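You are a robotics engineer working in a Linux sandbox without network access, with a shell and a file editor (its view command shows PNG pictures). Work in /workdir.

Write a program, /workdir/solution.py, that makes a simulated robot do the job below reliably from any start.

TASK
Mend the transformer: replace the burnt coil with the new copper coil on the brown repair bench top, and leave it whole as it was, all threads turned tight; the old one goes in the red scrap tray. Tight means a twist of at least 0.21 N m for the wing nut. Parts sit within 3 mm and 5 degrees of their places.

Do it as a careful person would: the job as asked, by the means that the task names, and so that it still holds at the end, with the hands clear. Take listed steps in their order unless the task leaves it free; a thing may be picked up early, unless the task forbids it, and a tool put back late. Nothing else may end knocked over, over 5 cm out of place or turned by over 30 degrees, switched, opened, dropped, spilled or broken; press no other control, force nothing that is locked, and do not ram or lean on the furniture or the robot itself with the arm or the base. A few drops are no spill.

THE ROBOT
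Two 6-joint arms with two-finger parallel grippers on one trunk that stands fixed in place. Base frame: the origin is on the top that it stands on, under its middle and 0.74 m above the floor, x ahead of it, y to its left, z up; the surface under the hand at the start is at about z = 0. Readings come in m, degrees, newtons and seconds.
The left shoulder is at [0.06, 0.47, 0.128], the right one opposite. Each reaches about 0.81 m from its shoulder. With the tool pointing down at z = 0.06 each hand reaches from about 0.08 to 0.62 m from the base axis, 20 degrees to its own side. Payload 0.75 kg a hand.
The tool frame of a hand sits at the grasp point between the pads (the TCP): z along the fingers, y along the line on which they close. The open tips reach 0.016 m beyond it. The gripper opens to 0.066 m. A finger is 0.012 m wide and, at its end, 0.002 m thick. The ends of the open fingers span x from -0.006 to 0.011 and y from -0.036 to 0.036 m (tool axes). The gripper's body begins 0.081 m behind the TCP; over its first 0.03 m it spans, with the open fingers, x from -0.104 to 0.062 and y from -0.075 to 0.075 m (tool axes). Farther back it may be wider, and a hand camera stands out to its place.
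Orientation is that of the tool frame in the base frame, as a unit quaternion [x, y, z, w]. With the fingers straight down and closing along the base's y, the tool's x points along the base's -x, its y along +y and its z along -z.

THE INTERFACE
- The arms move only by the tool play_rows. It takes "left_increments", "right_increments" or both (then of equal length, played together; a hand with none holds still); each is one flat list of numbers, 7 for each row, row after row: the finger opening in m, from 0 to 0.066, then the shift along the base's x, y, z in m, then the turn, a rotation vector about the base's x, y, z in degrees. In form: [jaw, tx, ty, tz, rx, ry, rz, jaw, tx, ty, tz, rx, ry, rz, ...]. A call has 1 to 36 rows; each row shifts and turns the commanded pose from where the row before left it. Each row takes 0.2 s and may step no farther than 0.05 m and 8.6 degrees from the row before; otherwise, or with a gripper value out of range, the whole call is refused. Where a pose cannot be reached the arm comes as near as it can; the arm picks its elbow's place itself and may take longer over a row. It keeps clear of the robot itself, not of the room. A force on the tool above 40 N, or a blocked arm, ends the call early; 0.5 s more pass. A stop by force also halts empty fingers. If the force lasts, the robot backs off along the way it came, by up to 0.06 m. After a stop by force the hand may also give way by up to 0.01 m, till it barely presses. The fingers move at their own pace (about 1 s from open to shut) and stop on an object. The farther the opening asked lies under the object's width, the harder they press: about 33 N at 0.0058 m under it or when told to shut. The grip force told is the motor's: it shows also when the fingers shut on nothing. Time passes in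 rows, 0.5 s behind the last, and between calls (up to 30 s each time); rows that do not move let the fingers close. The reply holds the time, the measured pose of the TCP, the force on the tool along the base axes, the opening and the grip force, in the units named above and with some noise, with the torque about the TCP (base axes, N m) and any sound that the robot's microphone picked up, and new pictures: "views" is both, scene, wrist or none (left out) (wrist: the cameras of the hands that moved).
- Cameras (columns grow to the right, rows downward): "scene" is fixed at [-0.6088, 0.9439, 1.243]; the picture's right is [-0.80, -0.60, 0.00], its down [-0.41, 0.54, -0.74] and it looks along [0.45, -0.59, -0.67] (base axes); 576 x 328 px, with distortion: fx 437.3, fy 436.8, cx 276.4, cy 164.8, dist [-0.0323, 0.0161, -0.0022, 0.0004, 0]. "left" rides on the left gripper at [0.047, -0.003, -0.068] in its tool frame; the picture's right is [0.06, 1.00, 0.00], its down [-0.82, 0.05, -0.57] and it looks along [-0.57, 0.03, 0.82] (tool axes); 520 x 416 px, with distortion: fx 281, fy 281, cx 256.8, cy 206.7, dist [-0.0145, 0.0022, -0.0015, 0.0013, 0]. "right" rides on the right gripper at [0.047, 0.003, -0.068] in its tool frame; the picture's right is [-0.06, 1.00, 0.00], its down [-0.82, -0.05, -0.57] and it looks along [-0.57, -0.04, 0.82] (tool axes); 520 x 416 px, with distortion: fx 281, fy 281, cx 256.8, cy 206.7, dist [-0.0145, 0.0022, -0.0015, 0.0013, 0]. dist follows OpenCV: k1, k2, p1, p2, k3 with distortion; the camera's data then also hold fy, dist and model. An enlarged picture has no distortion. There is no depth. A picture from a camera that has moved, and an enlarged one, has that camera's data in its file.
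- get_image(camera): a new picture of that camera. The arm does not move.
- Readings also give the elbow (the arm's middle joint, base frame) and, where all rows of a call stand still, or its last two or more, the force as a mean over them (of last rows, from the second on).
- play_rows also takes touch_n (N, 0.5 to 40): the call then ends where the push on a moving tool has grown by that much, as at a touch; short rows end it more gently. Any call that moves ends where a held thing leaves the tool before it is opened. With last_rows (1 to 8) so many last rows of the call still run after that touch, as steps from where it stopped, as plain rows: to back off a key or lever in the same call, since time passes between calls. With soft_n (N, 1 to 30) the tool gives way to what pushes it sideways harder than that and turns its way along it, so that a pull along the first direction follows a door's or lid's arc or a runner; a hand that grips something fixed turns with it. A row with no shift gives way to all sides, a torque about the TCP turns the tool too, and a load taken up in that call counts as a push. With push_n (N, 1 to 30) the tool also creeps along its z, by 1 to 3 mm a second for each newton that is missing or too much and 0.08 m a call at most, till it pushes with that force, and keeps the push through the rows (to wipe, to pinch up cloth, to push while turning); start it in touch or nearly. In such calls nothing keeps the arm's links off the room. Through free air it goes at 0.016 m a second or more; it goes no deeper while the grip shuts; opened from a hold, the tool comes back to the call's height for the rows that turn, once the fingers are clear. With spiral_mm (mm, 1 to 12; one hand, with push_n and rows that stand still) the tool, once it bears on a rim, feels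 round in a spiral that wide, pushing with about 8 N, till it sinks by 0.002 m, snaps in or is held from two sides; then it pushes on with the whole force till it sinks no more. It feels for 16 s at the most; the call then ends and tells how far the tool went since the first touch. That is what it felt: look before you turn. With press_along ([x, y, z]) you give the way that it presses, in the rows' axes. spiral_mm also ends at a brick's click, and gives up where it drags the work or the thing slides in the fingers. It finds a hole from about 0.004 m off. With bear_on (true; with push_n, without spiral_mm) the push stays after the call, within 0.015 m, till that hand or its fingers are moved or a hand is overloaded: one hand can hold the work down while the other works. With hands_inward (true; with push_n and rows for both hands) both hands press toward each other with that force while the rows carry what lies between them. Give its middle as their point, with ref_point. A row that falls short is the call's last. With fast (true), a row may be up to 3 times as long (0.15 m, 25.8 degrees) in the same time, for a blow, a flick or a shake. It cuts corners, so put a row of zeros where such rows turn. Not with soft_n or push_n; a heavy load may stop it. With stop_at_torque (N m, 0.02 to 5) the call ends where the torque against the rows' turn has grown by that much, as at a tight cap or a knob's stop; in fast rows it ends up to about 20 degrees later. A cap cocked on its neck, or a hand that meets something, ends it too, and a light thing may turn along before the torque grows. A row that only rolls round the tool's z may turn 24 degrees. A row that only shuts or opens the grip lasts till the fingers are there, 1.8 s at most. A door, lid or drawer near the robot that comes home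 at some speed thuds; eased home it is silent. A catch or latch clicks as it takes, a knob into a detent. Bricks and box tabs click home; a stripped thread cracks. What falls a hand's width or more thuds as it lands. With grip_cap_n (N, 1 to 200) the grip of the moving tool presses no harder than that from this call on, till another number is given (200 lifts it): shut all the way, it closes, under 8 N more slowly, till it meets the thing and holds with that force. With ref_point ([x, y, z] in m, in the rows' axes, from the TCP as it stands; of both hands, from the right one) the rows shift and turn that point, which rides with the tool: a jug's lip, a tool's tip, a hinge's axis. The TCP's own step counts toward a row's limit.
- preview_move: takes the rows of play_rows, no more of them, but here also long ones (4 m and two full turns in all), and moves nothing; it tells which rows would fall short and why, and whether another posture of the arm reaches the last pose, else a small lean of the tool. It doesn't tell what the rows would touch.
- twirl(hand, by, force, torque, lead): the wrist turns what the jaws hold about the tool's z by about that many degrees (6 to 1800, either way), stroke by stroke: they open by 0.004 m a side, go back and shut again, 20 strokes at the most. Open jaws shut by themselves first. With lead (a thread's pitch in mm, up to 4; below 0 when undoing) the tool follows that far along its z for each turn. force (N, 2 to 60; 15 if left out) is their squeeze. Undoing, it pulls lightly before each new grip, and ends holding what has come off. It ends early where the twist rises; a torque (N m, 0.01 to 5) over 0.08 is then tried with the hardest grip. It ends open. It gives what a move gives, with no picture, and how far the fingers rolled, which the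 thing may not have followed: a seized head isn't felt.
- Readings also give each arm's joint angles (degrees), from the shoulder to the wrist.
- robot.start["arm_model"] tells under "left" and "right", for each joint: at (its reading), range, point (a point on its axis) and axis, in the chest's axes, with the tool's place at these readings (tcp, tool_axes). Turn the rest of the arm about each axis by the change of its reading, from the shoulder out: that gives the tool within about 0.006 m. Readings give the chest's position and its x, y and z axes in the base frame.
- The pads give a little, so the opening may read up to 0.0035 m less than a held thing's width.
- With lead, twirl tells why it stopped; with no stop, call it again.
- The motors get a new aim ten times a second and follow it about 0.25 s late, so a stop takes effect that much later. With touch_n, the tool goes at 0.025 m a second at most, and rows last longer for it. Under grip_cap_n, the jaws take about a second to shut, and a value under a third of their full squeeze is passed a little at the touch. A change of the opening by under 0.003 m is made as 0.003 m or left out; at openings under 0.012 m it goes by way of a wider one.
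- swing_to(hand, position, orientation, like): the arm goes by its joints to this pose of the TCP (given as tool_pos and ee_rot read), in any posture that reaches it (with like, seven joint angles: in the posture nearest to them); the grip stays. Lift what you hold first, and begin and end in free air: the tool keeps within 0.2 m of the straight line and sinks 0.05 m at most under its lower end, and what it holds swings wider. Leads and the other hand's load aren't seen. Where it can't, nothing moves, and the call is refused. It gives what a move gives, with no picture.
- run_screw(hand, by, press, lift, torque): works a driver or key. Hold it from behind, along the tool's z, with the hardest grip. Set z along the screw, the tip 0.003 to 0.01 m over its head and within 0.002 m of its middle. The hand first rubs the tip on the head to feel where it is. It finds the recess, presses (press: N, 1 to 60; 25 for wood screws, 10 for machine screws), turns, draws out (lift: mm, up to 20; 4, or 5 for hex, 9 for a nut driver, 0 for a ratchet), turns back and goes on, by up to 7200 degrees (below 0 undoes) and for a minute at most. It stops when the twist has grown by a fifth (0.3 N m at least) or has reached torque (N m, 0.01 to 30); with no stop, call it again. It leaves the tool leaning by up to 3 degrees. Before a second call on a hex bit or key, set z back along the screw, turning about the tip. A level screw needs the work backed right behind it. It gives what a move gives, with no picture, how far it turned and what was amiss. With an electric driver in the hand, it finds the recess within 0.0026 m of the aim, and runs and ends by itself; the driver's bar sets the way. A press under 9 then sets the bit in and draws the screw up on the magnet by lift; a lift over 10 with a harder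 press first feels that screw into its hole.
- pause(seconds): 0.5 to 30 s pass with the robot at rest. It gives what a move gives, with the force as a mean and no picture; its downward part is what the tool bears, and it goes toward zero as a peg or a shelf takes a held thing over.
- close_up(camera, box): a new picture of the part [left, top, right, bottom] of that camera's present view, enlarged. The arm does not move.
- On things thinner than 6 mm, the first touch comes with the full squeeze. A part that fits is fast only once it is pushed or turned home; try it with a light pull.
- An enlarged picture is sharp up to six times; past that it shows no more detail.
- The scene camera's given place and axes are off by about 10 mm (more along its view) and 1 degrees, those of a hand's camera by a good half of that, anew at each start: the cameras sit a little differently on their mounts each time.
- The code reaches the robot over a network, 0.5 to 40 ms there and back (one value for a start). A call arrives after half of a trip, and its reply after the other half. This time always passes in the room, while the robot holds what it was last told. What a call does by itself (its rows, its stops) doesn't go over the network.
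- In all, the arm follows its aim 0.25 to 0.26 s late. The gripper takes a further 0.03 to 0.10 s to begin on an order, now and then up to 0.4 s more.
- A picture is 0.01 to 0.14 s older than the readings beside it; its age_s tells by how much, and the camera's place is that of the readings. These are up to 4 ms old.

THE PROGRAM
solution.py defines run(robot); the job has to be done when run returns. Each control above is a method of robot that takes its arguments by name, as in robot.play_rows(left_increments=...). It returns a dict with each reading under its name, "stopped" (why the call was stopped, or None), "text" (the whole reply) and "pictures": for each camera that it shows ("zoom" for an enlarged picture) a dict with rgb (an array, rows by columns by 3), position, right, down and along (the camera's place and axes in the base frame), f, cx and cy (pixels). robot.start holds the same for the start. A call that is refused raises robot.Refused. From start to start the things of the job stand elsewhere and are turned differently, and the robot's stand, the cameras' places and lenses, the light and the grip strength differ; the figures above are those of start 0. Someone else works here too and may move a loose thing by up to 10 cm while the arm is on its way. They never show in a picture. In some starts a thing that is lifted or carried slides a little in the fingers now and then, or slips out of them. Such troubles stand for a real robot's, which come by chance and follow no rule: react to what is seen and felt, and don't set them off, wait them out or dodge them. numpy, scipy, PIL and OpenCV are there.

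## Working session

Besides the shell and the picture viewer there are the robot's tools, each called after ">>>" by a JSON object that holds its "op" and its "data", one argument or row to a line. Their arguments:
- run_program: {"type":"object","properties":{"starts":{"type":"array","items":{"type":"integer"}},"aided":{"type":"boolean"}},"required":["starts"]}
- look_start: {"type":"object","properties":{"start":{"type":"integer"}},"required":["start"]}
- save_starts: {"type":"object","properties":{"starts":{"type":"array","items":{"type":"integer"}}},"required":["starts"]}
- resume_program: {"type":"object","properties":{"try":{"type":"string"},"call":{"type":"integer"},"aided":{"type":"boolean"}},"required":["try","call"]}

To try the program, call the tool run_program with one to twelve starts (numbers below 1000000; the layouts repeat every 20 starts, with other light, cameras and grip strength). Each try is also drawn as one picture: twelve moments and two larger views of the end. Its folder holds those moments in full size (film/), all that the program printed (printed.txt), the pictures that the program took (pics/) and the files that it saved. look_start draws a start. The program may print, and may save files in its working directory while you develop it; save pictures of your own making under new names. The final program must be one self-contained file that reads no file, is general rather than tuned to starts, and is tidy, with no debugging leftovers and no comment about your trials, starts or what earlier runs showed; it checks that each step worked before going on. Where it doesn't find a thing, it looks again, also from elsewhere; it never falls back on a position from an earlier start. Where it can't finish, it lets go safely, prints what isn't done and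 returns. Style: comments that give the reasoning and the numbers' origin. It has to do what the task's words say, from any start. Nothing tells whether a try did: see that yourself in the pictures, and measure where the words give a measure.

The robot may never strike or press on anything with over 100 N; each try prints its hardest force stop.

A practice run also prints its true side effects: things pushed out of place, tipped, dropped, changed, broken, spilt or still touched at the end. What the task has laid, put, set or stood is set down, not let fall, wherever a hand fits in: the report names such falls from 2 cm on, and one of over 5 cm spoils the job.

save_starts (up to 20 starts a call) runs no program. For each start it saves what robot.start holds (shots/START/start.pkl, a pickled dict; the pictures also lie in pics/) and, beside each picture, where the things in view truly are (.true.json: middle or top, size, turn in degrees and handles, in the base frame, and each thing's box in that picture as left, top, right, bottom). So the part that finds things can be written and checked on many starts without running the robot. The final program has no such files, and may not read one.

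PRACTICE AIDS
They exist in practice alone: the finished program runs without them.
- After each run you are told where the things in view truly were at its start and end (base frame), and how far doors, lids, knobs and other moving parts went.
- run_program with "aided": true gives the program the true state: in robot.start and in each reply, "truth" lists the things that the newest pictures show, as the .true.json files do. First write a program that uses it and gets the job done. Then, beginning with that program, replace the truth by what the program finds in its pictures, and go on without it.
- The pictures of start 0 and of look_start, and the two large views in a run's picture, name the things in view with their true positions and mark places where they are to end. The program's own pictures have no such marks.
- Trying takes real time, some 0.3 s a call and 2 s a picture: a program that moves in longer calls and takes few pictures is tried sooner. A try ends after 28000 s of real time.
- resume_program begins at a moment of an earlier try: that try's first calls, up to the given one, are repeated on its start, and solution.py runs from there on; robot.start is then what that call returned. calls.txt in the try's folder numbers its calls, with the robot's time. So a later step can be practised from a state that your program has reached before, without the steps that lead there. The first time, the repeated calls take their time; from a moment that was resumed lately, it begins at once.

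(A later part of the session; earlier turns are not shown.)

```bash
cd /workdir && ls && wc -l dev/*.py && cat mk.sh && cat dev/p1_motion.py
```

```text
dev
mk.sh
mont.py
pics
runs
shots
solution.py
start0
    10 dev/a1.py
    21 dev/a2.py
    22 dev/a3.py
    15 dev/b1.py
     8 dev/b2.py
    15 dev/b3.py
    11 dev/b4.py
    11 dev/b5.py
    15 dev/b6.py
    39 dev/b7.py
    10 dev/b8.py
    47 dev/devhead.py
    19 dev/exp.py
    37 dev/exp_job.py
    43 dev/exp_job2.py
    33 dev/kin0.py
    19 dev/kin1.py
    14 dev/kin2.py
    21 dev/kin3.py
    15 dev/logwrap.py
    28 dev/model0.py
   261 dev/p1_motion.py
   351 dev/p2_vision.py
    91 dev/p3_parts.py
    40 dev/p3z_bench.py
   263 dev/p4_cell.py
   695 dev/p5_job.py
     5 dev/s1.py
    11 dev/sv.py
    20 dev/t1.py
    19 dev/t10.py
    29 dev/t2.py
    19 dev/t3.py
    22 dev/t4.py
    24 dev/t5.py
    76 dev/t6.py
    14 dev/t7.py
    18 dev/t8.py
    15 dev/t9.py
    12 dev/util.py
  2438 total
cat dev/p1_motion.py dev/p2_vision.py dev/p3_parts.py dev/p3z_bench.py dev/p4_cell.py dev/p5_job.py dev/devhead.py dev/exp.py > solution.py
from functools import cached_property

import cv2
import numpy as np
from scipy import ndimage
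from scipy.spatial import ConvexHull
from scipy.spatial.transform import Rotation as Rot

MM = 0.001
DEG = np.pi / 180
OPEN = 0.066
UP = np.array([0.0, 0.0, 1.0])
ROW_UNITS = np.array([1, 1, 1, DEG, DEG, DEG])


class Failed(Exception):
    """A step could not be made to work."""


# ---------------------------------------------------------------- poses

def rot(v):
    return cv2.Rodrigues(np.asarray(v, float).reshape(3))[0]


def rotvec(R):
    return Rot.from_matrix(R[:3, :3]).as_rotvec()


def pose(p=(0, 0, 0), R=None):
    T = np.eye(4)
    T[:3, 3] = p
    if R is not None:
        T[:3, :3] = R[:3, :3]
    return T


def inv(T):
    return pose(-T[:3, :3].T @ T[:3, 3], T[:3, :3].T)


def apply(T, P):
    return np.asarray(P, float) @ T[:3, :3].T + T[:3, 3]


def rz(a):
    return rot([0, 0, a])


def yaw_of(T):
    return np.arctan2(T[1, 0], T[0, 0])


def wrap(a, period=2 * np.pi):
    return (a + period / 2) % period - period / 2


def shifted(T, d):
    return pose(T[:3, 3] + d, T)


def level(T, z=0.0):
    """The pose T set upright at the height z."""
    return pose([*T[:2, 3], z], rz(yaw_of(T)))


def gap(A, B):
    """Shift and turn, along the base axes, that lead from pose A to pose B."""
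    return np.r_[B[:3, 3] - A[:3, 3], rotvec(B[:3, :3] @ A[:3, :3].T)]


def moved(T, d):
    return pose(T[:3, 3] + d[:3], rot(d[3:]) @ T[:3, :3])


def down(p, heading):
    """Tool pointing down at p; its camera looks along the given heading."""
    return pose(p, rz(heading) @ np.diag([-1.0, 1.0, -1.0]))


# ---------------------------------------------------------------- arms

class Arm:
    JOINTS = [0, 1, 3, 4, 5, 6]
    EDGES = np.array([[-0.15, -0.4, -0.8, -0.2, -0.25, -0.22], [0.15, 0.15, 0.1, 0.2, 0.25, 0.22]]) * DEG
    STIFFNESS = np.array([80.0, 80.0, 80.0, 11.0, 11.0, 11.0])

    def __init__(self, cell, side):
        self.cell, self.side = cell, side
        start = cell.robot.start
        model = start['arm_model'][side]
        chest = np.array(start['chest position'])
        self.q_at = np.radians(model['at'])[self.JOINTS]
        self.limits = np.radians(model['range'])[self.JOINTS]
        self.points = np.array(model['point'])[self.JOINTS] + chest
        axes = np.array(model['axis'])[self.JOINTS]
        self.axes = axes / np.linalg.norm(axes, axis=1)[:, None]
        self.tool_at = pose(np.array(model['tcp']) + chest,
                            Rot.from_matrix(np.array(model['tool_axes']).T).as_matrix())
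        self.shoulder = self.points[1]
        self.jaw, self.weight = OPEN, 0.0
        self.read(start)
        self.command, self.learned = self.T, np.zeros((2, 6))

    def chain(self, q):
        """Tool pose and Jacobian at the joint angles q."""
        T = np.eye(4)
        points, axes = np.empty((6, 3)), np.empty((6, 3))
        for j in range(6):
            points[j], axes[j] = apply(T, self.points[j]), T[:3, :3] @ self.axes[j]
            R = rot(self.axes[j] * (q[j] - self.q_at[j]))
            T = T @ pose(self.points[j] - R @ self.points[j], R)
        T = T @ self.tool_at
        return T, np.vstack([np.cross(axes, T[:3, 3] - points).T, axes.T])

    def fk(self, q):
        return self.chain(q)[0]

    def ik(self, T, q):
        q = q.copy()
        for _ in range(40):
            now, J = self.chain(q)
            e = gap(now, T)
            if np.abs(e).max() < 1e-6:
                break
            step = np.linalg.solve(J.T @ J + 1e-5 * np.eye(6), J.T @ e)
            q += step * min(1.0, 0.3 / np.abs(step).max())
        return q

    def read(self, reply):
        s = self.side
        q = np.radians(reply[s + '_joint angles'])[self.JOINTS]
        told = pose(reply[s + '_tool_pos'], Rot.from_quat(reply[s + '_ee_rot']).as_matrix())
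        T, J = self.chain(q)
        w = np.r_[[1 / (0.1 * MM)] * 3, [1 / (0.12 * DEG)] * 3]
        A = np.vstack([J * w[:, None], np.eye(6) / (0.1 * DEG)])
        self.q = q + np.linalg.lstsq(A, np.r_[gap(T, told) * w, np.zeros(6)], rcond=None)[0]
        self.T = self.fk(self.q)
        self.force = np.array(reply.get(s + '_mean force', reply[s + '_wrist_force']))
        self.torque = np.array(reply[s + '_torque'])
        self.width = reply[s + '_grip_width']
        self.squeeze = reply[s + '_gripper_force']

    def rows(self, rows, **options):
        """Play rows of (opening, shift, turn in radians) and keep track of the commanded pose."""
        flat, wanted, command = [], self.command, self.command
        for row in rows:
            # Steps count in tenths of a millimetre; what is rounded off one is made up in the next.
            wanted = moved(wanted, row[1:])
            step = (gap(command, wanted) / ROW_UNITS).round(4)
            command = moved(command, step * ROW_UNITS)
            flat += [float(row[0]), *step.tolist()]
        reply = self.cell.call('play_rows', **{self.side + '_increments': flat}, **options)
        self.jaw, self.command = rows[-1][0], command
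        if reply['stopped']:
            self.sync()
        return reply['stopped']

    def sync(self):
        """Rows only shift the commanded pose. A swing to where the arm is sets it outright."""
        T = self.led(self.q, 0)
        try:
            self.cell.call('swing_to', hand=self.side, position=T[:3, 3].tolist(),
                           orientation=Rot.from_matrix(T[:3, :3]).as_quat().tolist(),
                           like=np.insert(np.degrees(self.q), 2, 0).tolist())
        except self.cell.robot.Refused:
            T = self.T
        self.command = T

    def polar(self, T):
        """Azimuth and distance from the shoulder, and the wrist's twist away from that azimuth."""
        dx, dy = T[:2, 3] - self.shoulder[:2]
        azimuth = np.arctan2(dy, dx)
        return azimuth, np.hypot(dx, dy), wrap(np.arctan2(-T[0, 1], T[1, 1]) - azimuth)

    def stretch(self, T):
        """Distance from the shoulder to the wrist."""
        return np.linalg.norm(apply(T @ inv(self.tool_at), self.points[4]) - self.shoulder)

    def led(self, q, way):
        """The pose to command so that the joints go to q (way: -1 or 1) or stay there (way: 0)."""
        T, J = self.chain(q)
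        low, high = self.EDGES + self.learned
        low[1] -= 3.9 * DEG * self.polar(T)[1]
        return self.fk(q + (low + high) / 2 + way * (high - low) / 2 + self.weight * J[2] / self.STIFFNESS)

    def aim(self, poses, **options):
        """Command these poses in turn, within the limits for a row (0.05 m, 8.6 degrees)."""
        rows = []
        for a, b in zip([self.command] + poses, poses):
            d = gap(a, b)
            n = 1 + int(max(np.linalg.norm(d[:3]) / 0.049, np.linalg.norm(d[3:]) / (8.5 * DEG)))
            rows += [np.r_[self.jaw, d / n]] * n
        for k in range(0, len(rows), 36):
            stopped = self.rows(rows[k:k + 36], **options)
            if stopped:
                return stopped
        return None

    def roll_rows(self, angle, step, jaw):
        """Rows that turn the last joint alone; a positive angle is counter-clockwise from above."""
        n = 1 + int(abs(angle) / step)
        return [np.r_[jaw, 0, 0, 0, -self.command[:3, 2] * angle / n]] * n

    def track(self, path, **options):
        """Lead the joints through path, one band ahead of them, and leave the aim where they end."""
        poses, way, last = [], np.zeros(6), self.q
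        for q in path:
            way = np.clip(way + (q - last) / (0.15 * DEG), -1, 1)
            poses.append(self.led(q, way))
            last = q
        return self.aim(poses + [poses[-1], poses[-1], self.led(last, 0)], **options)

    def go(self, *stations, step=0.025, **options):
        """Straight lines through the given readings."""
        path, T = [self.q], self.T
        for station in stations:
            d = gap(T, station)
            n = int(max(1, np.ceil(np.linalg.norm(d[:3]) / step), np.ceil(np.linalg.norm(d[3:]) / (6 * DEG))))
            for k in range(1, n + 1):
                path.append(self.ik(moved(T, d * k / n), path[-1]))
            T = station
        return self.track(path[1:], **options)

    def dip(self, depth, rows=1, **options):
        """Down (or up) by the shoulder alone. Returns how far the tool went."""
        start = self.T[2, 3]
        turn = np.eye(6)[1] * -depth / self.chain(self.q)[1][2, 1]
        self.track([self.q + turn * (k + 1) / rows for k in range(rows)], **options)
        return start - self.T[2, 3]

    def relax(self):
        return self.aim([self.led(self.q, 0)])

    def settle(self, T, tol=0.3 * MM, tol_z=1.5 * MM, tilt=1 * DEG, yaw=1 * DEG, tries=16, point=(0, 0, 0)):
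        w = 1 / np.r_[tol, tol, tol_z, tilt, tilt, yaw]
        goal = T @ pose(point)
        for k in range(tries):
            now, J = self.chain(self.q)
            e = gap(now @ pose(point), goal) * w
            if np.hypot(*e[:2]) < 1 and np.abs(e[2:]).max() < 1:
                return k
            J[:3] += np.cross(J[3:].T, now[:3, :3] @ point).T
            A = J * w[:, None]
            best = None
            for mask in range(1, 64):
                use = [j for j in range(6) if mask >> j & 1]
                dq = np.zeros(6)
                dq[use] = np.linalg.lstsq(A[:, use], e, rcond=None)[0]
                risk = (0.08 * DEG + 0.15 * np.abs(dq[use])) * np.linalg.norm(A[:, use], axis=0)
                cost = np.sum((e - A @ dq) ** 2) + 0.3 * np.sum(risk ** 2)
                if best is None or cost < best[0]:
                    best = cost, dq
            dq = np.clip(best[1], -2 * DEG, 2 * DEG)
            way, before = np.sign(dq), self.q
            self.aim([self.led(before + dq, way)] * 3 + [self.led(before + dq, 0)])
            got = self.q - before
            lesson = 0.4 * (dq - got) + 0.03 * DEG * way * (got * way < 0.25 * np.abs(dq))
            most = np.array([0.6, 1.5, 1.2, 0.6, 1.0, 0.6]) * DEG
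            self.learned = np.clip(0.97 * self.learned + lesson * [way <= 0, way >= 0], -most, most)
        return -1
```

```bash
cd /workdir && cat dev/p2_vision.py
```

```text
# ---------------------------------------------------------------- shapes

class Shape:
    """A rigid thing as convex solids (they hide what lies behind) and points on its edges."""

    def __init__(self):
        self.solids = []
        self.edges = np.zeros((0, 14))

    def line(self, a, b, n1, n2, smooth=False, spacing=0.5 * MM):
        a, b = np.asarray(a, float), np.asarray(b, float)
        length = np.linalg.norm(b - a)
        n = max(1, int(round(length / spacing)))
        at = a + np.outer((np.arange(n) + 0.5) / n, b - a)
        rest = np.r_[(b - a) / length, n1, n2, smooth, length / n]
        self.edges = np.vstack([self.edges, np.hstack([at, np.tile(rest, (n, 1))])])
        return self

    def prism(self, outline, z0, z1, T=np.eye(4), smooth=False, edges='tbs', taper=1.0):
        """A convex outline (counter-clockwise, mm) drawn out from z0 to z1 (mm)."""
        low = np.c_[outline, np.full(len(outline), z0)] * MM
        high = np.c_[np.asarray(outline) * taper, np.full(len(outline), z1)] * MM
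        sides = np.cross(np.roll(low, -1, 0) - low, high - low)
        sides /= np.linalg.norm(sides, axis=1)[:, None]
        up = np.array([0.0, 0.0, 1.0])
        part = Shape()
        for k in range(len(low)):
            nxt = (k + 1) % len(low)
            if 't' in edges:
                part.line(high[k], high[nxt], up, sides[k])
            if 'b' in edges:
                part.line(low[k], low[nxt], -up, sides[k])
            if 's' in edges:
                part.line(low[k], high[k], sides[k - 1], sides[k], smooth)
        normals = np.vstack([sides, up, -up])
        part.solids.append(np.c_[normals, np.sum(normals * np.vstack([low, high[0], low[0]]), 1)])
        return self.add(part, T)

    def box(self, x, y, z, **options):
        return self.prism([(x[0], y[0]), (x[1], y[0]), (x[1], y[1]), (x[0], y[1])], *z, **options)

    def round(self, radius, z0, z1, **options):
        a = np.arange(24) * np.pi / 12
        return self.prism(radius * np.c_[np.cos(a), np.sin(a)], z0, z1, smooth=True, **options)

    def hull(self, points):
        planes = np.unique(ConvexHull(points).equations.round(7), axis=0)
        self.solids.append(planes * [1, 1, 1, -1])
        return self

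    def add(self, other, T=np.eye(4), edges=True):
        R = T[:3, :3]
        for planes in other.solids:
            normals = planes[:, :3] @ R.T
            self.solids.append(np.c_[normals, planes[:, 3] + normals @ T[:3, 3]])
        if edges:
            e = other.edges
            self.edges = np.vstack([self.edges, np.hstack(
                [apply(T, e[:, :3]), e[:, 3:6] @ R.T, e[:, 6:9] @ R.T, e[:, 9:12] @ R.T, e[:, 12:]])])
        return self

    def hides(self, eye, P, grow=-0.15 * MM):
        """Which of the points P lie behind one of the solids, seen from eye."""
        hidden = np.zeros(len(P), bool)
        for planes in self.solids:
            outside = planes[:, :3] @ eye - planes[:, 3] - grow
            rate = (P - eye) @ planes[:, :3].T
            t = -outside / np.where(np.abs(rate) < 1e-12, 1e-12, rate)
            enter = np.where(rate < 0, t, 0).max(1)
            leave = np.where(rate >= 0, t, 1).min(1)
            hidden |= np.maximum(enter, 0) < np.minimum(leave, 1)
        return hidden


# ---------------------------------------------------------------- pictures

class View:
    """A picture without distortion, and the pose T of its camera."""

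    def __init__(self, picture):
        self.f, self.c = picture['f'], np.array([picture['cx'], picture['cy']])
        rgb = np.ascontiguousarray(picture['rgb'], np.uint8)
        if picture.get('dist') is not None:
            K = np.array([[self.f, 0, self.c[0]], [0, picture.get('fy', self.f), self.c[1]], [0, 0, 1]])
            square = np.array([[self.f, 0, self.c[0]], [0, self.f, self.c[1]], [0, 0, 1]])
            maps = cv2.initUndistortRectifyMap(K, np.array(picture['dist'], float), None, square,
                                               rgb.shape[1::-1], cv2.CV_32FC1)
            rgb = cv2.remap(rgb, *maps, cv2.INTER_CUBIC, borderMode=cv2.BORDER_REPLICATE)
        self.rgb = rgb
        self.size = np.array(rgb.shape[1::-1])
        axes = np.array([picture['right'], picture['down'], picture['along']], float).T
        self.T = pose(picture['position'], Rot.from_matrix(axes).as_matrix())
        self.smooth = cv2.GaussianBlur(rgb.astype(np.float32), (0, 0), 0.7)
        self.cover = Shape()
        self.brown = 0.21, 0.1

    def project(self, P):
        C = (np.asarray(P, float) - self.T[:3, 3]) @ self.T[:3, :3]
        return self.f * C[..., :2] / np.maximum(C[..., 2:], 1e-3) + self.c

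    def inside(self, uv, margin=3):
        return np.all((uv > margin) & (uv < self.size - 1 - margin), -1)

    def on_level(self, uv, z):
        """Where the rays through these pixels meet the level z."""
        uv = np.asarray(uv, float)
        rays = np.concatenate([(uv - self.c) / self.f, np.ones(uv.shape[:-1] + (1,))], -1) @ self.T[:3, :3].T
        return self.T[:3, 3] + rays * ((z - self.T[2, 3]) / np.minimum(rays[..., 2:], -1e-3))

    def sample(self, image, P):
        """The values of an image of this view's size at the points P; zero outside it."""
        uv = self.project(P)
        inside = self.inside(uv, 0) & ((P - self.T[:3, 3]) @ self.T[:3, 2] > 0.02)
        pixel = np.where(inside[..., None], np.round(uv), 0).astype(int)
        return (image[pixel[..., 1], pixel[..., 0]].T * inside.T).T

    @cached_property
    def colour(self):
        """Log ratios of red to green and of green to blue, which shade hardly alters, and log brightness."""
        r, g, b = np.log(cv2.GaussianBlur(self.smooth, (0, 0), 1.2) + 2).transpose(2, 0, 1)
        return np.dstack([r - g, g - b, g])

    @cached_property
    def regions(self):
        """Masks of the pixels that the hand leaves free, and of those that look at the robot's stand."""
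        coarse = self.size // 4
        P = self.on_level(np.stack(np.meshgrid(*[4 * np.arange(n) + 1.5 for n in coarse]), -1).reshape(-1, 2), 0.0)
        free = ~self.cover.hides(self.T[:3, 3], P, grow=2 * MM)
        stand = free & (np.abs(P[:, 0] - 0.1) < 0.27) & (np.abs(P[:, 1]) < 0.5)
        return [cv2.resize(np.uint8(mask.reshape(coarse[::-1])), tuple(self.size), interpolation=cv2.INTER_NEAREST) > 0
                for mask in (free, stand)]

    @cached_property
    def wood(self):
        """The colour of the bench in this picture."""
        redness, doubt = self.brown
        samples = self.colour[self.regions[1] & (np.abs(self.colour[..., 0] - redness) < doubt)]
        return np.median(samples, 0) if len(samples) > 2000 else np.array([redness, 0.27, 4.9])

    @cached_property
    def bare(self):
        """The pixels that show bare bench."""
        free, stand = self.regions
        off = self.colour - self.wood
        like = (np.abs(off[..., 0]) < 0.05) & (np.abs(off[..., 1]) < 0.12) & (np.abs(off[..., 2] + 0.1) < 0.5)
        labels = ndimage.label(ndimage.binary_opening(free & (cv2.medianBlur(np.uint8(like), 5) > 0), iterations=2))[0]
        return (labels > 0) & (np.bincount(labels[stand], minlength=labels.max() + 1)[labels] > 1000)

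    def tint(self, P):
        """How the colour at the points P differs from the bench's."""
        return np.median(self.sample(self.colour - self.wood, P), 0)

    def cluttered(self, P):
        """Which of the points P show something else than the bench or the hand, and which show the bench."""
        return self.sample(self.regions[0] & ~self.bare, P), self.sample(self.bare, P)

    def edge_cost(self, P, D, cut):
        """How far (0 to 1, at cut pixels) edge points P that run along D lie from the picture's edges."""
        uv, normal = self.normals(P, D)
        bins = np.round(np.arctan2(normal[..., 1], normal[..., 0]) * 12 / np.pi).astype(int) % 12
        pixel = np.clip(np.round(uv), 0, self.size - 1).astype(int)
        d = np.minimum(self.distance_maps[bins, pixel[..., 1], pixel[..., 0]] / cut, 1)
        return np.where(self.inside(uv, 0), d, 0.8)

    @cached_property
    def distance_maps(self):
        """For each of 12 directions, the distance to the nearest edge that runs that way."""
        image = np.log(cv2.GaussianBlur(self.smooth, (0, 0), 0.7) + 25)
        gx, gy = cv2.Sobel(image, -1, 1, 0) / 8, cv2.Sobel(image, -1, 0, 1) / 8
        pick = np.argmax(gx ** 2 + gy ** 2, 2)[..., None]
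        gx, gy = (np.take_along_axis(g, pick, 2)[..., 0] for g in (gx, gy))
        edge = cv2.Canny((gx * 4000).astype(np.int16), (gy * 4000).astype(np.int16),
                         0.012 * 4000, 0.03 * 4000, L2gradient=True) > 0
        angle = np.arctan2(gy, gx)
        return np.array([cv2.distanceTransform(
            np.uint8(~(edge & (np.abs(wrap(angle - k * np.pi / 12, np.pi)) < 14 * DEG))),
            cv2.DIST_L2, 3) for k in range(12)]).clip(0, 100)

    def outline(self, shape, T, most=500, whole=False):
        """Points on the edges of the shape at T that this view shows, evenly spread."""
        e = shape.edges
        eye = apply(inv(T), self.T[:3, 3])
        ray = eye - e[:, :3]
        ray /= np.linalg.norm(ray, axis=1)[:, None]
        face1, face2 = np.sum(ray * e[:, 6:9], 1) > 0, np.sum(ray * e[:, 9:12], 1) > 0
        e = e[np.where(e[:, 12] > 0, face1 != face2, face1 | face2)]
        P = apply(T, e[:, :3])
        uv = self.project(P)
        keep = (whole | self.inside(uv)) & ((P - self.T[:3, 3]) @ self.T[:3, 2] > 0.02)
        pixels = np.linalg.norm(self.project(P + e[:, 3:6] @ T[:3, :3].T * e[:, 13:]) - uv, axis=1) * keep
        step = max(2.5, pixels.sum() / (2 * most))
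        e = e[np.diff(np.floor(np.r_[0, np.cumsum(pixels)] / step)) > 0]
        e = e[~shape.hides(eye, e[:, :3])]
        if not whole:
            e = e[~self.cover.hides(self.T[:3, 3], apply(T, e[:, :3]), grow=0.3 * MM)]
        return e[:, :3], e[:, 3:6]

    def normals(self, P, D):
        uv = self.project(P)
        along = self.project(P + 0.1 * MM * D) - uv
        along /= np.linalg.norm(along, axis=-1, keepdims=True) + 1e-12
        return uv, np.stack([-along[..., 1], along[..., 0]], -1)

    def steps_across(self, uv, normal, reach):
        """The strongest colour steps across each edge point: offsets (pixels) and merits (0 to 1)."""
        s = np.arange(-reach - 2, reach + 3, dtype=np.float32)
        along = np.c_[normal[:, 1], -normal[:, 0]]
        profile = 0
        for t in (-1.5, 0, 1.5):
            at = ((uv + t * along)[:, None] + s[None, :, None] * normal[:, None]).astype(np.float32)
            profile = profile + cv2.remap(self.smooth, at[..., 0], at[..., 1], cv2.INTER_LINEAR,
                                          borderMode=cv2.BORDER_REPLICATE) / 3
        slope = np.linalg.norm(profile[:, 2:] - profile[:, :-2], axis=2) / 2
        left, mid, right = slope[:, :-2], slope[:, 1:-1], slope[:, 2:]
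        contrast = mid / (profile[:, 2:-2].mean(2) + 40)
        merit = np.where((mid > left) & (mid >= right), contrast ** 2 / (contrast ** 2 + 0.05 ** 2), 0)
        offset = s[2:-2] + 0.5 * (left - right) / np.minimum(left - 2 * mid + right, -1e-6)
        top = np.argsort(-merit, 1)[:, :4]
        merit = np.take_along_axis(merit, top, 1)
        return np.where(merit > 0, np.take_along_axis(offset, top, 1), 0), merit


class Fit:
    """The pose of a shape that best lays its edges on those of some views.

    The pose is the guess, shifted and turned about the pivot; spread gives the doubt about
    these six numbers (base axes), as standard deviations or as a covariance.
    """

    def __init__(self, shape, views, guess, spread, pivot=None):
        self.shape, self.views, self.guess = shape, views, guess
        self.pivot = guess[:3, 3] if pivot is None else np.asarray(pivot, float)
        spread = np.asarray(spread, float)
        self.prior = np.diag(spread ** 2) if spread.ndim == 1 else spread
        self.weight = np.linalg.inv(self.prior)
        self.x = np.zeros(6)
        self.cov, self.match, self.count = self.prior, 0.0, 0

    def at(self, x):
        R = rot(x[3:])
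        return pose(self.pivot + x[:3] - R @ self.pivot, R) @ self.guess

    @property
    def T(self):
        return self.at(self.x)

    def search(self, number=1500, keep=3):
        """A swarm of poses, drawn from the doubt and bred toward the picture's edges."""
        rng = np.random.default_rng(0)
        root = np.linalg.cholesky(self.prior)
        sets = []
        for view in self.views:
            P, D = view.outline(self.shape, self.guess, most=220 // len(self.views))
            if len(P) > 5:
                P, D = apply(self.guess, P), D @ self.guess[:3, :3].T
                sets.append((view, P - self.pivot, D))
        if not sets:
            return self

        def cost(X, cut):
            R = Rot.from_rotvec(X[:, 3:]).as_matrix().transpose(0, 2, 1)
            total = [view.edge_cost(P @ R + (self.pivot + X[:, None, :3]), D @ R, cut) for view, P, D in sets]
            return np.hstack(total).mean(1) + 0.002 * np.sum(X @ self.weight * X, 1)

        X = np.vstack([np.zeros(6), rng.normal(size=(number, 6)) @ root.T])
        view, P, D = sets[0]
        blur = np.median(np.linalg.norm(view.project(P.mean(0) @ Rot.from_rotvec(X[:, 3:]).as_matrix().transpose(0, 2, 1)
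                                                     + self.pivot + X[:, :3]) - view.project(P.mean(0) + self.pivot), axis=1))
        cut = max(0.35 * blur, 5.0)
        for _ in range(7):
            best = X[np.argsort(cost(X, cut))[:30]]
            mix = best[rng.integers(30, size=(3, number // 3))]
            X = np.vstack([best, mix[0] + 0.5 * (mix[1] - mix[2]) * rng.uniform(0.2, 1.2, (number // 3, 1))
                           + 0.04 * rng.normal(size=(number // 3, 6)) @ root.T])
            cut = max(0.7 * cut, 3.0)
        results = []
        for x in X[np.argsort(cost(X, 3.0))[:keep * 8:8]]:
            self.x = x
            self.refine()
            results.append((self.match - 0.002 * self.x @ self.weight @ self.x, len(results),
                            self.x, self.cov, self.match, self.count))
        self.x, self.cov, self.match, self.count = max(results)[2:]
        return self

    def refine(self, widths=(3.0, 1.5, 0.9)):
        """Gauss-Newton on the edge offsets; each point leans to the steps near it."""
        for width in widths:
            rows, offsets, merits = [], [], []
            T = self.T
            for view in self.views:
                P, D = view.outline(self.shape, T)
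                if len(P) == 0:
                    continue
                P = apply(T, P)
                uv, normal = view.normals(P, D @ T[:3, :3].T)
                offset, merit = view.steps_across(uv, normal, int(3 * width + 1))
                depth = (P - view.T[:3, 3]) @ view.T[:3, 2]
                g = np.c_[normal * view.f, -np.sum(normal * (uv - view.c), 1)] / depth[:, None] @ view.T[:3, :3].T
                rows.append(np.c_[g, np.cross(P - self.pivot - self.x[:3], g)])
                offsets.append(offset)
                merits.append(merit)
            if not rows:
                self.match, self.count = 0.0, 0
                return self
            A, offset, merit = np.vstack(rows), np.vstack(offsets), np.vstack(merits)
            # Neighbouring points err alike, so all together count as some 60 at the most.
            worth = min(0.3, 60 / len(A)) / max(0.6, 0.6 * width) ** 2
            dx = np.zeros(6)
            for _ in range(8):
                like = merit * np.exp(-0.5 * ((offset - (A @ dx)[:, None]) / width) ** 2)
                share = like / (like.sum(1, keepdims=True) + 0.15)
                H = worth * (A.T * share.sum(1)) @ A + self.weight
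                dx = np.linalg.solve(H, worth * A.T @ np.sum(share * offset, 1) - self.weight @ self.x)
            self.x = np.r_[self.x[:3] + dx[:3], rotvec(rot(dx[3:]) @ rot(self.x[3:]))]
            self.cov, self.count = np.linalg.inv(H), len(A)
            self.match = float(np.mean(np.max(
                merit * np.exp(-0.5 * ((offset - (A @ dx)[:, None]) / 1.2) ** 2), 1)))
        return self


def hunt(shape, view, rest=np.eye(4), keep=4):
    """The likeliest poses of a shape that lies as rest has it, anywhere in the view and turned any way."""
    corners = apply(rest, shape.edges[:, :3])
    middle, reach = (corners.min(0) + corners.max(0)) / 2, np.ptp(corners[:, :2], axis=0).max() / 2
    # Steps of 4 pixels, along the bench and at the shape's ends as it turns.
    step = 4 * (view.T[2, 3] - middle[2]) / view.f
    # Farther out than the camera is high, things look too small and too slanted.
    radius, centre = 0.75 * view.T[2, 3], view.on_level(view.size * [0.5, 0.4], 0.0)
    line = np.arange(-radius, radius, step)
    spots = np.stack(np.meshgrid(line, line, 0.0), -1).reshape(-1, 3)
    spots = spots[np.hypot(*spots.T[:2]) < radius] + [*centre[:2], 0]
    spots = spots[view.cluttered(spots + [0, 0, middle[2]])[0]]
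    # Within one patch the camera sees much the same edges of it.
    patch = np.unique(np.round(spots / (20 * step)), axis=0, return_inverse=True)[1].ravel()
    found = []
    for yaw in np.linspace(0, np.pi, 2 + int(np.pi * reach / step / 1.5), endpoint=False):
        turned = pose(R=rz(yaw)) @ pose([-middle[0], -middle[1], 0]) @ rest
        for k in np.unique(patch):
            here = spots[patch == k]
            P, D = view.outline(shape, shifted(turned, here.mean(0)), most=50, whole=True)
            if len(P) > 12:
                cost = view.edge_cost(apply(turned, P) + here[:, None], D @ turned[:3, :3].T, 5.0).mean(1)
                found.append((cost.min(), shifted(turned, here[cost.argmin()])))
    best = []
    for _, T in sorted(found, key=lambda pair: pair[0]):
        if len(best) < keep and all(np.linalg.norm(apply(T, middle) - apply(S, middle)) > reach / 2
                                    or abs(wrap(yaw_of(T @ inv(S)), np.pi)) > 25 * DEG for S in best):
            best.append(T)
    return best
```

```bash
cd /workdir && cat dev/p3_parts.py dev/p3z_bench.py dev/p4_cell.py
```

```text
# ---------------------------------------------------------------- the parts (mm)

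def at(x, y=0.0, z=0.0, turn=0.0):
    return pose(np.array([x, y, z]) * MM, rz(turn))


CORNERS = (1, 1), (-1, 1), (-1, -1), (1, -1)
STUD_X, STUD_TOP, SLEEVE_TOP = 86, 114, 92
COIL_Z, LEG_TOP, BAR_Z, CHANNEL_Z, NUT_Z = 26, 80, 80, 88, 99


def rounded(x, y, radius):
    """The outline of a rectangle with these half sides and round corners."""
    return [(a * (x - radius) + radius * np.cos(t), b * (y - radius) + radius * np.sin(t))
            for k, (a, b) in enumerate(CORNERS) for t in (k + np.arange(5) / 4) * np.pi / 2]


def coil_shape():
    s = Shape().box((-23, 23), (-26, 26), (0, 2.5)).box((-23, 23), (-26, 26), (49.5, 52))
    s.prism(rounded(21.8, 24.8, 7.5), 2.5, 49.5, smooth=True, edges='s')
    bore = [np.array([a * 11.5, b * 14.5, 52]) * MM for a, b in CORNERS]
    for k, (a, b) in enumerate(CORNERS):
        s.line(bore[k - 1], bore[k], (0, 0, 1), (0, 0, 1))
        s.box((-2.5, 2.5), (-0.5, 0.5), (52, 59), T=at(13 * a, 23 * b), edges='ts')
    return s


def nut_shape():
    s = Shape().round(6.58, 0, 7.1)
    wing = [(5, 1.2), (11, 3.5), (16.3, 8.5), (16.4, 14), (14, 17), (10, 16), (5.5, 7.5)]
    for turn in (-np.pi / 2, np.pi / 2):
        s.prism(np.array(wing) * 1.012, -1.5, 1.5, T=pose(R=rz(turn) @ rot([np.pi / 2, 0, 0])))
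    return s


def channel_shape():
    s = Shape().box((-100, 100), (-17.5, 17.5), (8, 11), edges='ts')
    for y in ((15, 17.5), (-17.5, -15)):
        s.box((-100, 100), y, (0, 8), edges='bs')
    return s


def stud_shape():
    s = Shape().round(5, 4.5, SLEEVE_TOP).round(3, SLEEVE_TOP, STUD_TOP - 1.5, edges='s')
    return s.round(3, STUD_TOP - 1.5, STUD_TOP, taper=2 / 3, edges='ts')


def leg_shape():
    return Shape().box((-11, 11), (-14, 14), (COIL_Z, LEG_TOP), edges='ts')


def core_shape():
    s = Shape().box((-100, 100), (-42, 42), (0, 4.5)).box((-77, 77), (-14.5, 14.5), (4.5, COIL_Z), edges='')
    for y in ((14.5, 24.5), (-24.5, -14.5)):
        s.box((-80, 80), y, (4.5, COIL_Z))
    for end in (-1, 1):
        s.add(STUD, at(end * STUD_X))
    return s


def finger_shape(width):
    s = Shape()
    near, far, outer = (8.82, -0.1, 16), (-1.14, -0.16, 16), (8.82, 1.46, 16)
    for side in (-1, 1):
        def place(points):
            return (np.array(points, float) * MM + [0, width / 2, 0]) * [1, side, 1]
        for a, b in ((near, far), (outer, (14.32, 14.01, -12)), (far, (-19.97, 5.15, -35))):
            s.line(*place([a, b]), (1, 0, 0), (0, 0, -1))
        s.hull(place([near, far, outer, (-1.14, 1.46, 16)]
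                     + [(x, y, -45) for x in (-23.7, 20.8) for y in (6.2, 28.8)]))
        s.hull(place([(x, y, z) for x in (-20, 22) for y in (8, 70) for z in (-50, -24)]))
    return s


def hand_points(width):
    """Points on the outside of a hand, in its tool frame: fingers, rail, camera, bracket and wrist."""
    half = width / 2 / MM
    points = [(4, half + 1, 16), (4, half + 8, 2), (4, half + 14, -12), (18, half + 22, -30), (-18, half + 22, -30),
              (32, 75, -50), (-32, 75, -50), (32, 40, -50), (-32, 40, -50), (0, 75, -50), (32, 75, -130), (-32, 75, -130),
              (62, 18, -58), (62, 18, -100), (-70, 24, -81), (-104, 24, -81), (-104, 24, -130), (35, 35, -200), (-35, 35, -200)]
    return np.array([(x, side * y, z) for x, y, z in points for side in (-1, 1)]) * MM


COIL, NUT, CHANNEL, STUD, LEG = coil_shape(), nut_shape(), channel_shape(), stud_shape(), leg_shape()
STUD_END = Shape().round(2, -0.1, 0, edges='t')
BAR = Shape().box((-80, 80), (-14, 14), (0, 16))
CORE = core_shape()
TRAY = Shape().prism(rounded(75, 60, 9), 0, 30, smooth=True).prism(rounded(72, 57, 6), 4, 30, edges='t')
FLANGE = np.array([(x, y, 52) for x in (-18, -6, 0, 6, 18) for y in (-22, 0, 22) if (abs(x) > 12) == (y == 0)]) * MM


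# ---------------------------------------------------------------- room on the bench

class Bench:
    """What stands on the bench: columns of 1 cm cubes that no picture has shown to be empty."""

    STEP, CORNER = 0.01, np.array([-0.35, -0.55, 0.0])

    def __init__(self):
        self.cubes = self.CORNER + self.STEP * np.stack(np.indices((90, 110, 28)), -1)
        self.votes = np.zeros(self.cubes.shape[:3], int)
        self.room = None

    def carve(self, view):
        """A cube is empty if the bench shows through it; 3 pixels allow for the camera's error."""
        self.votes += view.sample(cv2.erode(np.uint8(view.bare), np.ones((7, 7))), self.cubes)
        self.room = None

    def forget(self, T, size):
        """Take a thing off the map whose shape and place are known better."""
        near = np.all(np.abs(apply(inv(T), self.cubes[:, :, 0])[..., :2]) < size[:2] / 2 + 0.02, -1)
        self.votes[near], self.room = 9, None

    def block(self, P, height):
        for i, j, _ in np.round((P - self.CORNER) / self.STEP).astype(int):
            self.votes[i:i + 1, j:j + 1, :int(height / self.STEP)] = 0
        self.room = None

    def clearance(self, P):
        if self.room is None:
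            solid = np.cumprod(self.votes == 0, 2) > 0
            # Shaded floor can pass for bench in one picture, so it takes two to vouch for a place.
            solid[..., 0] |= self.votes[..., 0] < 2
            solid = np.pad(solid, ((0, 0), (0, 0), (0, 25)))
            # The robot's mast leans back from the origin over bench that looks bare.
            x, y, _ = self.cubes[:, :, 0].transpose(2, 0, 1)
            solid[(np.abs(x + 0.07) < 0.075) & (np.abs(y) < 0.025)] = True
            self.room = (ndimage.distance_transform_edt(~solid) - 0.5 * ndimage.distance_transform_edt(solid)) * self.STEP
        return ndimage.map_coordinates(self.room, ((P - self.CORNER) / self.STEP).T, order=1, mode='nearest').T


# ---------------------------------------------------------------- calibration

class Hand(Arm):
    """An arm whose true pose is kept known through its camera."""

    SPREAD = np.r_[np.array([1.0, 0.8, 0.8, 2.5, 1.5, 2.5]) * DEG, [5 * MM] * 3, [0.6 * DEG] * 3,
                   np.array([0.5, 0.5, 0.8]) * MM, [0.2 * DEG] * 3]

    REACH = 0.592

    def __init__(self, cell, side, first):
        super().__init__(cell, side)
        self.sign = np.sign(self.shoulder[1])
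        self.own = slice(first, first + 18)
        picture = cell.robot.start['pictures'][side]
        self.lens = picture['f'], np.array([picture['cx'], picture['cy']]), np.array(picture['rgb'].shape[1::-1])
        self.mount = inv(self.T) @ View(picture).T
        self.seen_from = self.T
        self.held, self.brown = None, None

    def fading(self, T):
        d = gap(self.seen_from, T)
        return np.exp(-np.linalg.norm(d[:3]) / 0.15 - np.linalg.norm(d[3:]) / (120 * DEG))

    def tool(self, state=None):
        e = (self.cell.state if state is None else state)[self.own]
        return moved(self.fk(self.q + e[:6]), e[12:] * self.fading(self.T))

    def eye(self, state=None):
        """The camera in the tool's frame."""
        return moved(self.mount, (self.cell.state if state is None else state)[self.own][6:12])

    def reading_for(self, T):
        e = self.cell.state[self.own]
        azimuth, _, twist = self.polar(T)
        was = self.polar(self.T)
        q = self.q + e[:6]
        q[0] += wrap(azimuth - was[0]) * np.sign(self.axes[0, 2])
        q[5] += (twist - was[2]) * np.sign(self.axes[5, 2])
        return self.fk(self.ik(moved(T, -e[12:] * self.fading(T)), q) - e[:6])

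    def move(self, *stations, **options):
        return self.go(*[self.reading_for(T) for T in stations], **options)

    def place(self, T, step=0.012, **options):
        d = gap(self.tool(), T)
        if np.linalg.norm(d[:3]) > 4 * MM or np.linalg.norm(d[3:]) > 2 * DEG:
            self.move(T, step=step)
        return self.settle(self.reading_for(T), **options)

    def route(self, T, height):
        """Up to the given height, round the shoulder on an arc that keeps off the mast, and down to T."""
        start = self.tool()
        (a0, r0, t0), (a1, r1, t1) = self.polar(start), self.polar(T)
        tilt = rotvec(rz(-a0 - t0 + a1 + t1) @ start[:3, :3] @ T[:3, :3].T)
        z0, z1 = max(start[2, 3], height), max(T[2, 3], height)

        def station(s, radius, least=0.0):
            azimuth, twist = a0 + s * wrap(a1 - a0), t0 + s * (t1 - t0)
            R = rz(azimuth + twist - a1 - t1) @ rot((1 - s) * tilt) @ T[:3, :3]
            S = pose([*(self.shoulder[:2] + radius * np.array([np.cos(azimuth), np.sin(azimuth)])), z0 + s * (z1 - z0)], R)
            while self.stretch(S) > self.REACH and S[2, 3] > least + 5 * MM:
                S = shifted(S, -5 * MM * UP)
            return S

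        arc = (0.24, 0.3) if abs(wrap(a1 - a0)) > 15 * DEG else (0.0, 1.0)
        n = int(max(abs(t1 - t0) / (30 * DEG), abs(wrap(a1 - a0)) / (10 * DEG))) + 1
        low = min(start[2, 3], T[2, 3])
        stations = ([station(0, r0, start[2, 3])] + [station(s, np.clip(r0 + s * (r1 - r0), *arc), low) for s in np.arange(n + 1) / n]
                    + [station(1, r1, T[2, 3]), T])
        keep = [start]
        for S in stations:
            if np.abs(gap(keep[-1], S)).max() > 2 * MM or S is T:
                keep.append(S)
        return keep

    def grip(self, width, **options):
        return self.rows([np.r_[width, np.zeros(6)]] * 2, **options)

    def look(self, point=None, times=2.0, whole=True):
        """New pictures: the whole view and, if a point is given, the part around it, enlarged."""
        self.cell.age(self)
        views = []
        if whole:
            views.append(View(self.cell.call('get_image', camera=self.side)['pictures'][self.side]))
        if point is not None:
            f, centre, size = self.lens
            C = apply(inv(self.tool() @ self.eye()), point)
            half = size / times / 2
            middle = np.clip(f * C[:2] / max(C[2], 0.01) + centre, half, size - half)
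            box = [float(x) for x in np.r_[middle - half, middle + half]]
            views.append(View(self.cell.call('close_up', camera=self.side, box=box)['pictures']['zoom']))
        return self.posed(views)

    def inspect(self, part, T):
        """Pictures of a part at T. Of a long one, the far end tells where it lies along its length."""
        if part.size[0] < 0.1:
            return self.look(apply(T, [0, 0, part.size[2] / 2]), 3.0 if part.shape is NUT else 1.5)
        ends = apply(T, [[end * (part.size[0] / 2 - 0.008), 0, part.size[2]] for end in (-1, 1)])
        if part.shape is TRAY:
            return self.look()
        return self.look(min(ends, key=lambda end: end @ self.tool()[:3, 0]), 4.0)

    def posed(self, views, load=True):
        cover = Shape().add(finger_shape(self.width), self.tool(), edges=False)
        if load and self.held is not None:
            cover.add(self.held.shape, self.tool() @ self.held.in_hand, edges=False)
        for view in views:
            view.T, view.cover, view.brown = self.tool() @ self.eye(), cover, self.brown or view.brown
        return views

    def learn_mount(self, views):
        fingers = finger_shape(self.width)
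        fingers.solids = []
        for view in views:
            view.T, view.cover = self.eye(), Shape()
        fit = self.cell.learn(fingers, views, lambda state: inv(self.eye(state)), np.zeros(3), 0.6)
        self.posed(views)
        return fit

    def learn_pose(self, views, without=None, least=0.45):
        cell = self.cell
        shape = cell.assembly(without)
        if without is not None:
            shape.add(without.shape, without.fitted, edges=without.shape is CHANNEL and not without.moved)
        fit = cell.learn(shape, views,
                         lambda state: inv(self.tool(state) @ self.eye(state)) @ cell.core(state),
                         self.tool()[:3, 3], least)
        self.posed(views)
        return fit

    def learn_load(self, views):
        """Fit the held part in the hand: it can slide and swivel only in the plane of the pads."""
        part = self.held
        self.posed(views, load=False)
        tool, tips = self.tool(), np.array([0, 0, 0.012])
        across = part.in_hand[:3, 1] * np.sign(part.in_hand[1, 1])
        guess = pose(tips, rot(np.cross(across, [0, 1, 0]))) @ pose(-tips) @ part.in_hand
        guess[1, 3] = 0
        axes = np.kron(np.eye(2), tool[:3, :3])
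        spread = np.r_[np.array([3.0, 0.4, 2.5]) * MM, np.array([0.4, 4.0, part.twists]) * DEG]
        fit = Fit(part.shape, views, tool @ guess, axes * spread ** 2 @ axes.T, apply(tool, tips)).search()
        fit.good = fit.match >= part.least
        if fit.good:
            part.in_hand = inv(tool) @ fit.T
        self.posed(views)
        return fit

    def hold(self, part):
        self.held, self.weight = part, part.weight if part else 0.0


class Part:
    play = 1 * MM
    moved = False

    def __init__(self, name, shape, seat, size, opening=0, tips=0, entry=0, weight=0.0, middle=3.8):
        self.name, self.shape, self.seat, self.weight = name, shape, seat, weight
        self.size = np.array(size) * MM
        self.opening, self.tips, self.entry, self.middle = opening * MM, tips * MM, entry * MM, middle * MM
        self.least, self.twists = (0.35, 8.0) if shape is NUT else (0.45, 0.6)
        self.fitted = seat
        self.T = None
        self.in_hand = None

    def grip(self, lean=0.0):
        """The tool's pose in the part's frame."""
        return down([0, 0, self.tips], 0) @ pose(R=rot([0, -lean, 0])) @ pose([-self.middle, 0, -16 * MM])

    def footprint(self, margin=0.0):
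        """Points some 2 cm apart all over the part's underside, widened by the margin."""
        x, y = (np.linspace(-half, half, 2 + int(half / 0.01)) for half in self.size[:2] / 2 + margin)
        return np.stack(np.meshgrid(x, y, 0.0), -1).reshape(-1, 3)


class Cell:
    def __init__(self, robot):
        self.robot = robot
        self.hands = Hand(self, 'left', 0), Hand(self, 'right', 18)
        self.state = np.zeros(42)
        self.doubt = np.diag(np.r_[Hand.SPREAD, Hand.SPREAD, np.ones(6)] ** 2)
        self.core_guess = None
        self.bench = Bench()
        self.nuts = [Part('wing nut', NUT, at(end * STUD_X, 0, NUT_Z, np.pi / 2), (13, 33, 17), 44, 4.5, STUD_TOP, 0.1, 0)
                     for end in (1, -1)]
        self.channel = Part('clamp channel', CHANNEL, at(0, 0, CHANNEL_Z), (200, 35, 11), 50, 3.5, STUD_TOP - 8, 1.5)
        self.bar = Part('laminated bar', BAR, at(0, 0, BAR_Z), (160, 28, 16), 40, 5, SLEEVE_TOP, 3.0)
        *self.coils, self.new = (Part('coil', COIL, at(x, 0, COIL_Z), (46, 52, 52), 66, 41, LEG_TOP, 1.5) for x in (-55, 0, 55, 0))
        self.new.name, self.new.fitted, self.burnt = 'new coil', None, None
        self.tray = Part('scrap tray', TRAY, None, (150, 120, 30))
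        self.parts = [*self.nuts, self.channel, self.bar, *self.coils, self.new, self.tray]

    def call(self, name, **arguments):
        reply = getattr(self.robot, name)(**arguments)
        if 'left_tool_pos' in reply:
            for hand in self.hands:
                hand.read(reply)
            self.clock = reply['clock']
        return reply

    def core(self, state=None):
        return moved(self.core_guess, (self.state if state is None else state)[36:])

    def reset_core(self, T):
        """Start afresh from a sighting of the transformer at T, which may be some centimetres off."""
        self.core_guess, self.state[36:] = level(T), 0
        self.doubt[36:], self.doubt[:, 36:] = 0, 0
        self.doubt[36:, 36:] = np.diag(np.r_[25 * MM, 25 * MM, 1 * MM, 0.15 * DEG, 0.15 * DEG, 4 * DEG] ** 2)

    def assembly(self, without=None):
        s = Shape().add(CORE)
        if self.bar.fitted is None:
            for x in (-55, 0, 55):
                s.add(LEG, at(x))
        for part in self.parts:
            if part.fitted is not None and part is not without:
                s.add(part.shape, part.fitted, edges=part.shape is not NUT and not part.moved)
        return s

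    def age(self, hand):
        keep = np.ones(42)
        rest = slice(hand.own.start + 12, hand.own.stop)
        keep[rest] = 0.95 * hand.fading(hand.T)
        fresh = np.zeros(42)
        fresh[rest] = (1 - keep[rest] ** 2) * Hand.SPREAD[12:] ** 2
        fresh[[36, 37, 41]] = (0.15 * MM) ** 2, (0.15 * MM) ** 2, (0.05 * DEG) ** 2
        self.state = self.state * keep
        self.doubt = self.doubt * np.outer(keep, keep) + np.diag(fresh)
        hand.seen_from = hand.T

    def learn(self, shape, views, in_camera, pivot, least):
        """Fit a shape whose pose in the camera's frame follows from the state, and update that."""
        camera = views[0].T
        guess = camera @ in_camera(self.state)

        def offset(state):
            D = camera @ in_camera(state) @ inv(guess)
            return np.r_[apply(D, pivot) - pivot, rotvec(D)]

        def slopes(state):
            x = offset(state)
            return x, np.array([offset(state + 1e-5 * e) - x for e in np.eye(42)]).T / 1e-5

        x, G = slopes(self.state)
        spread = 2 * G @ self.doubt @ G.T + np.diag(np.r_[[0.7 * MM] * 3, [0.3 * DEG] * 3] ** 2)
        fit = Fit(shape, views[:1], guess, spread, pivot).search()
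        if len(views) > 1:
            fit.views = views
            fit.refine()
        fit.good = fit.match >= least and fit.count >= 40
        if fit.good:
            total = np.linalg.inv(fit.cov)
            floor = np.linalg.inv(np.eye(6) + (total - fit.weight) @ np.diag(np.r_[[0.05 * MM] * 3, [0.04 * DEG] * 3] ** 2))
            H, b = floor @ (total - fit.weight), floor @ total @ fit.x
            before, weight = self.state, np.linalg.inv(self.doubt)
            for k in range(3):
                if k:
                    x, G = slopes(self.state)
                self.doubt = np.linalg.inv(weight + G.T @ H @ G)
                self.state = self.state + self.doubt @ (G.T @ (b - H @ x) - weight @ (self.state - before))
        return fit
```

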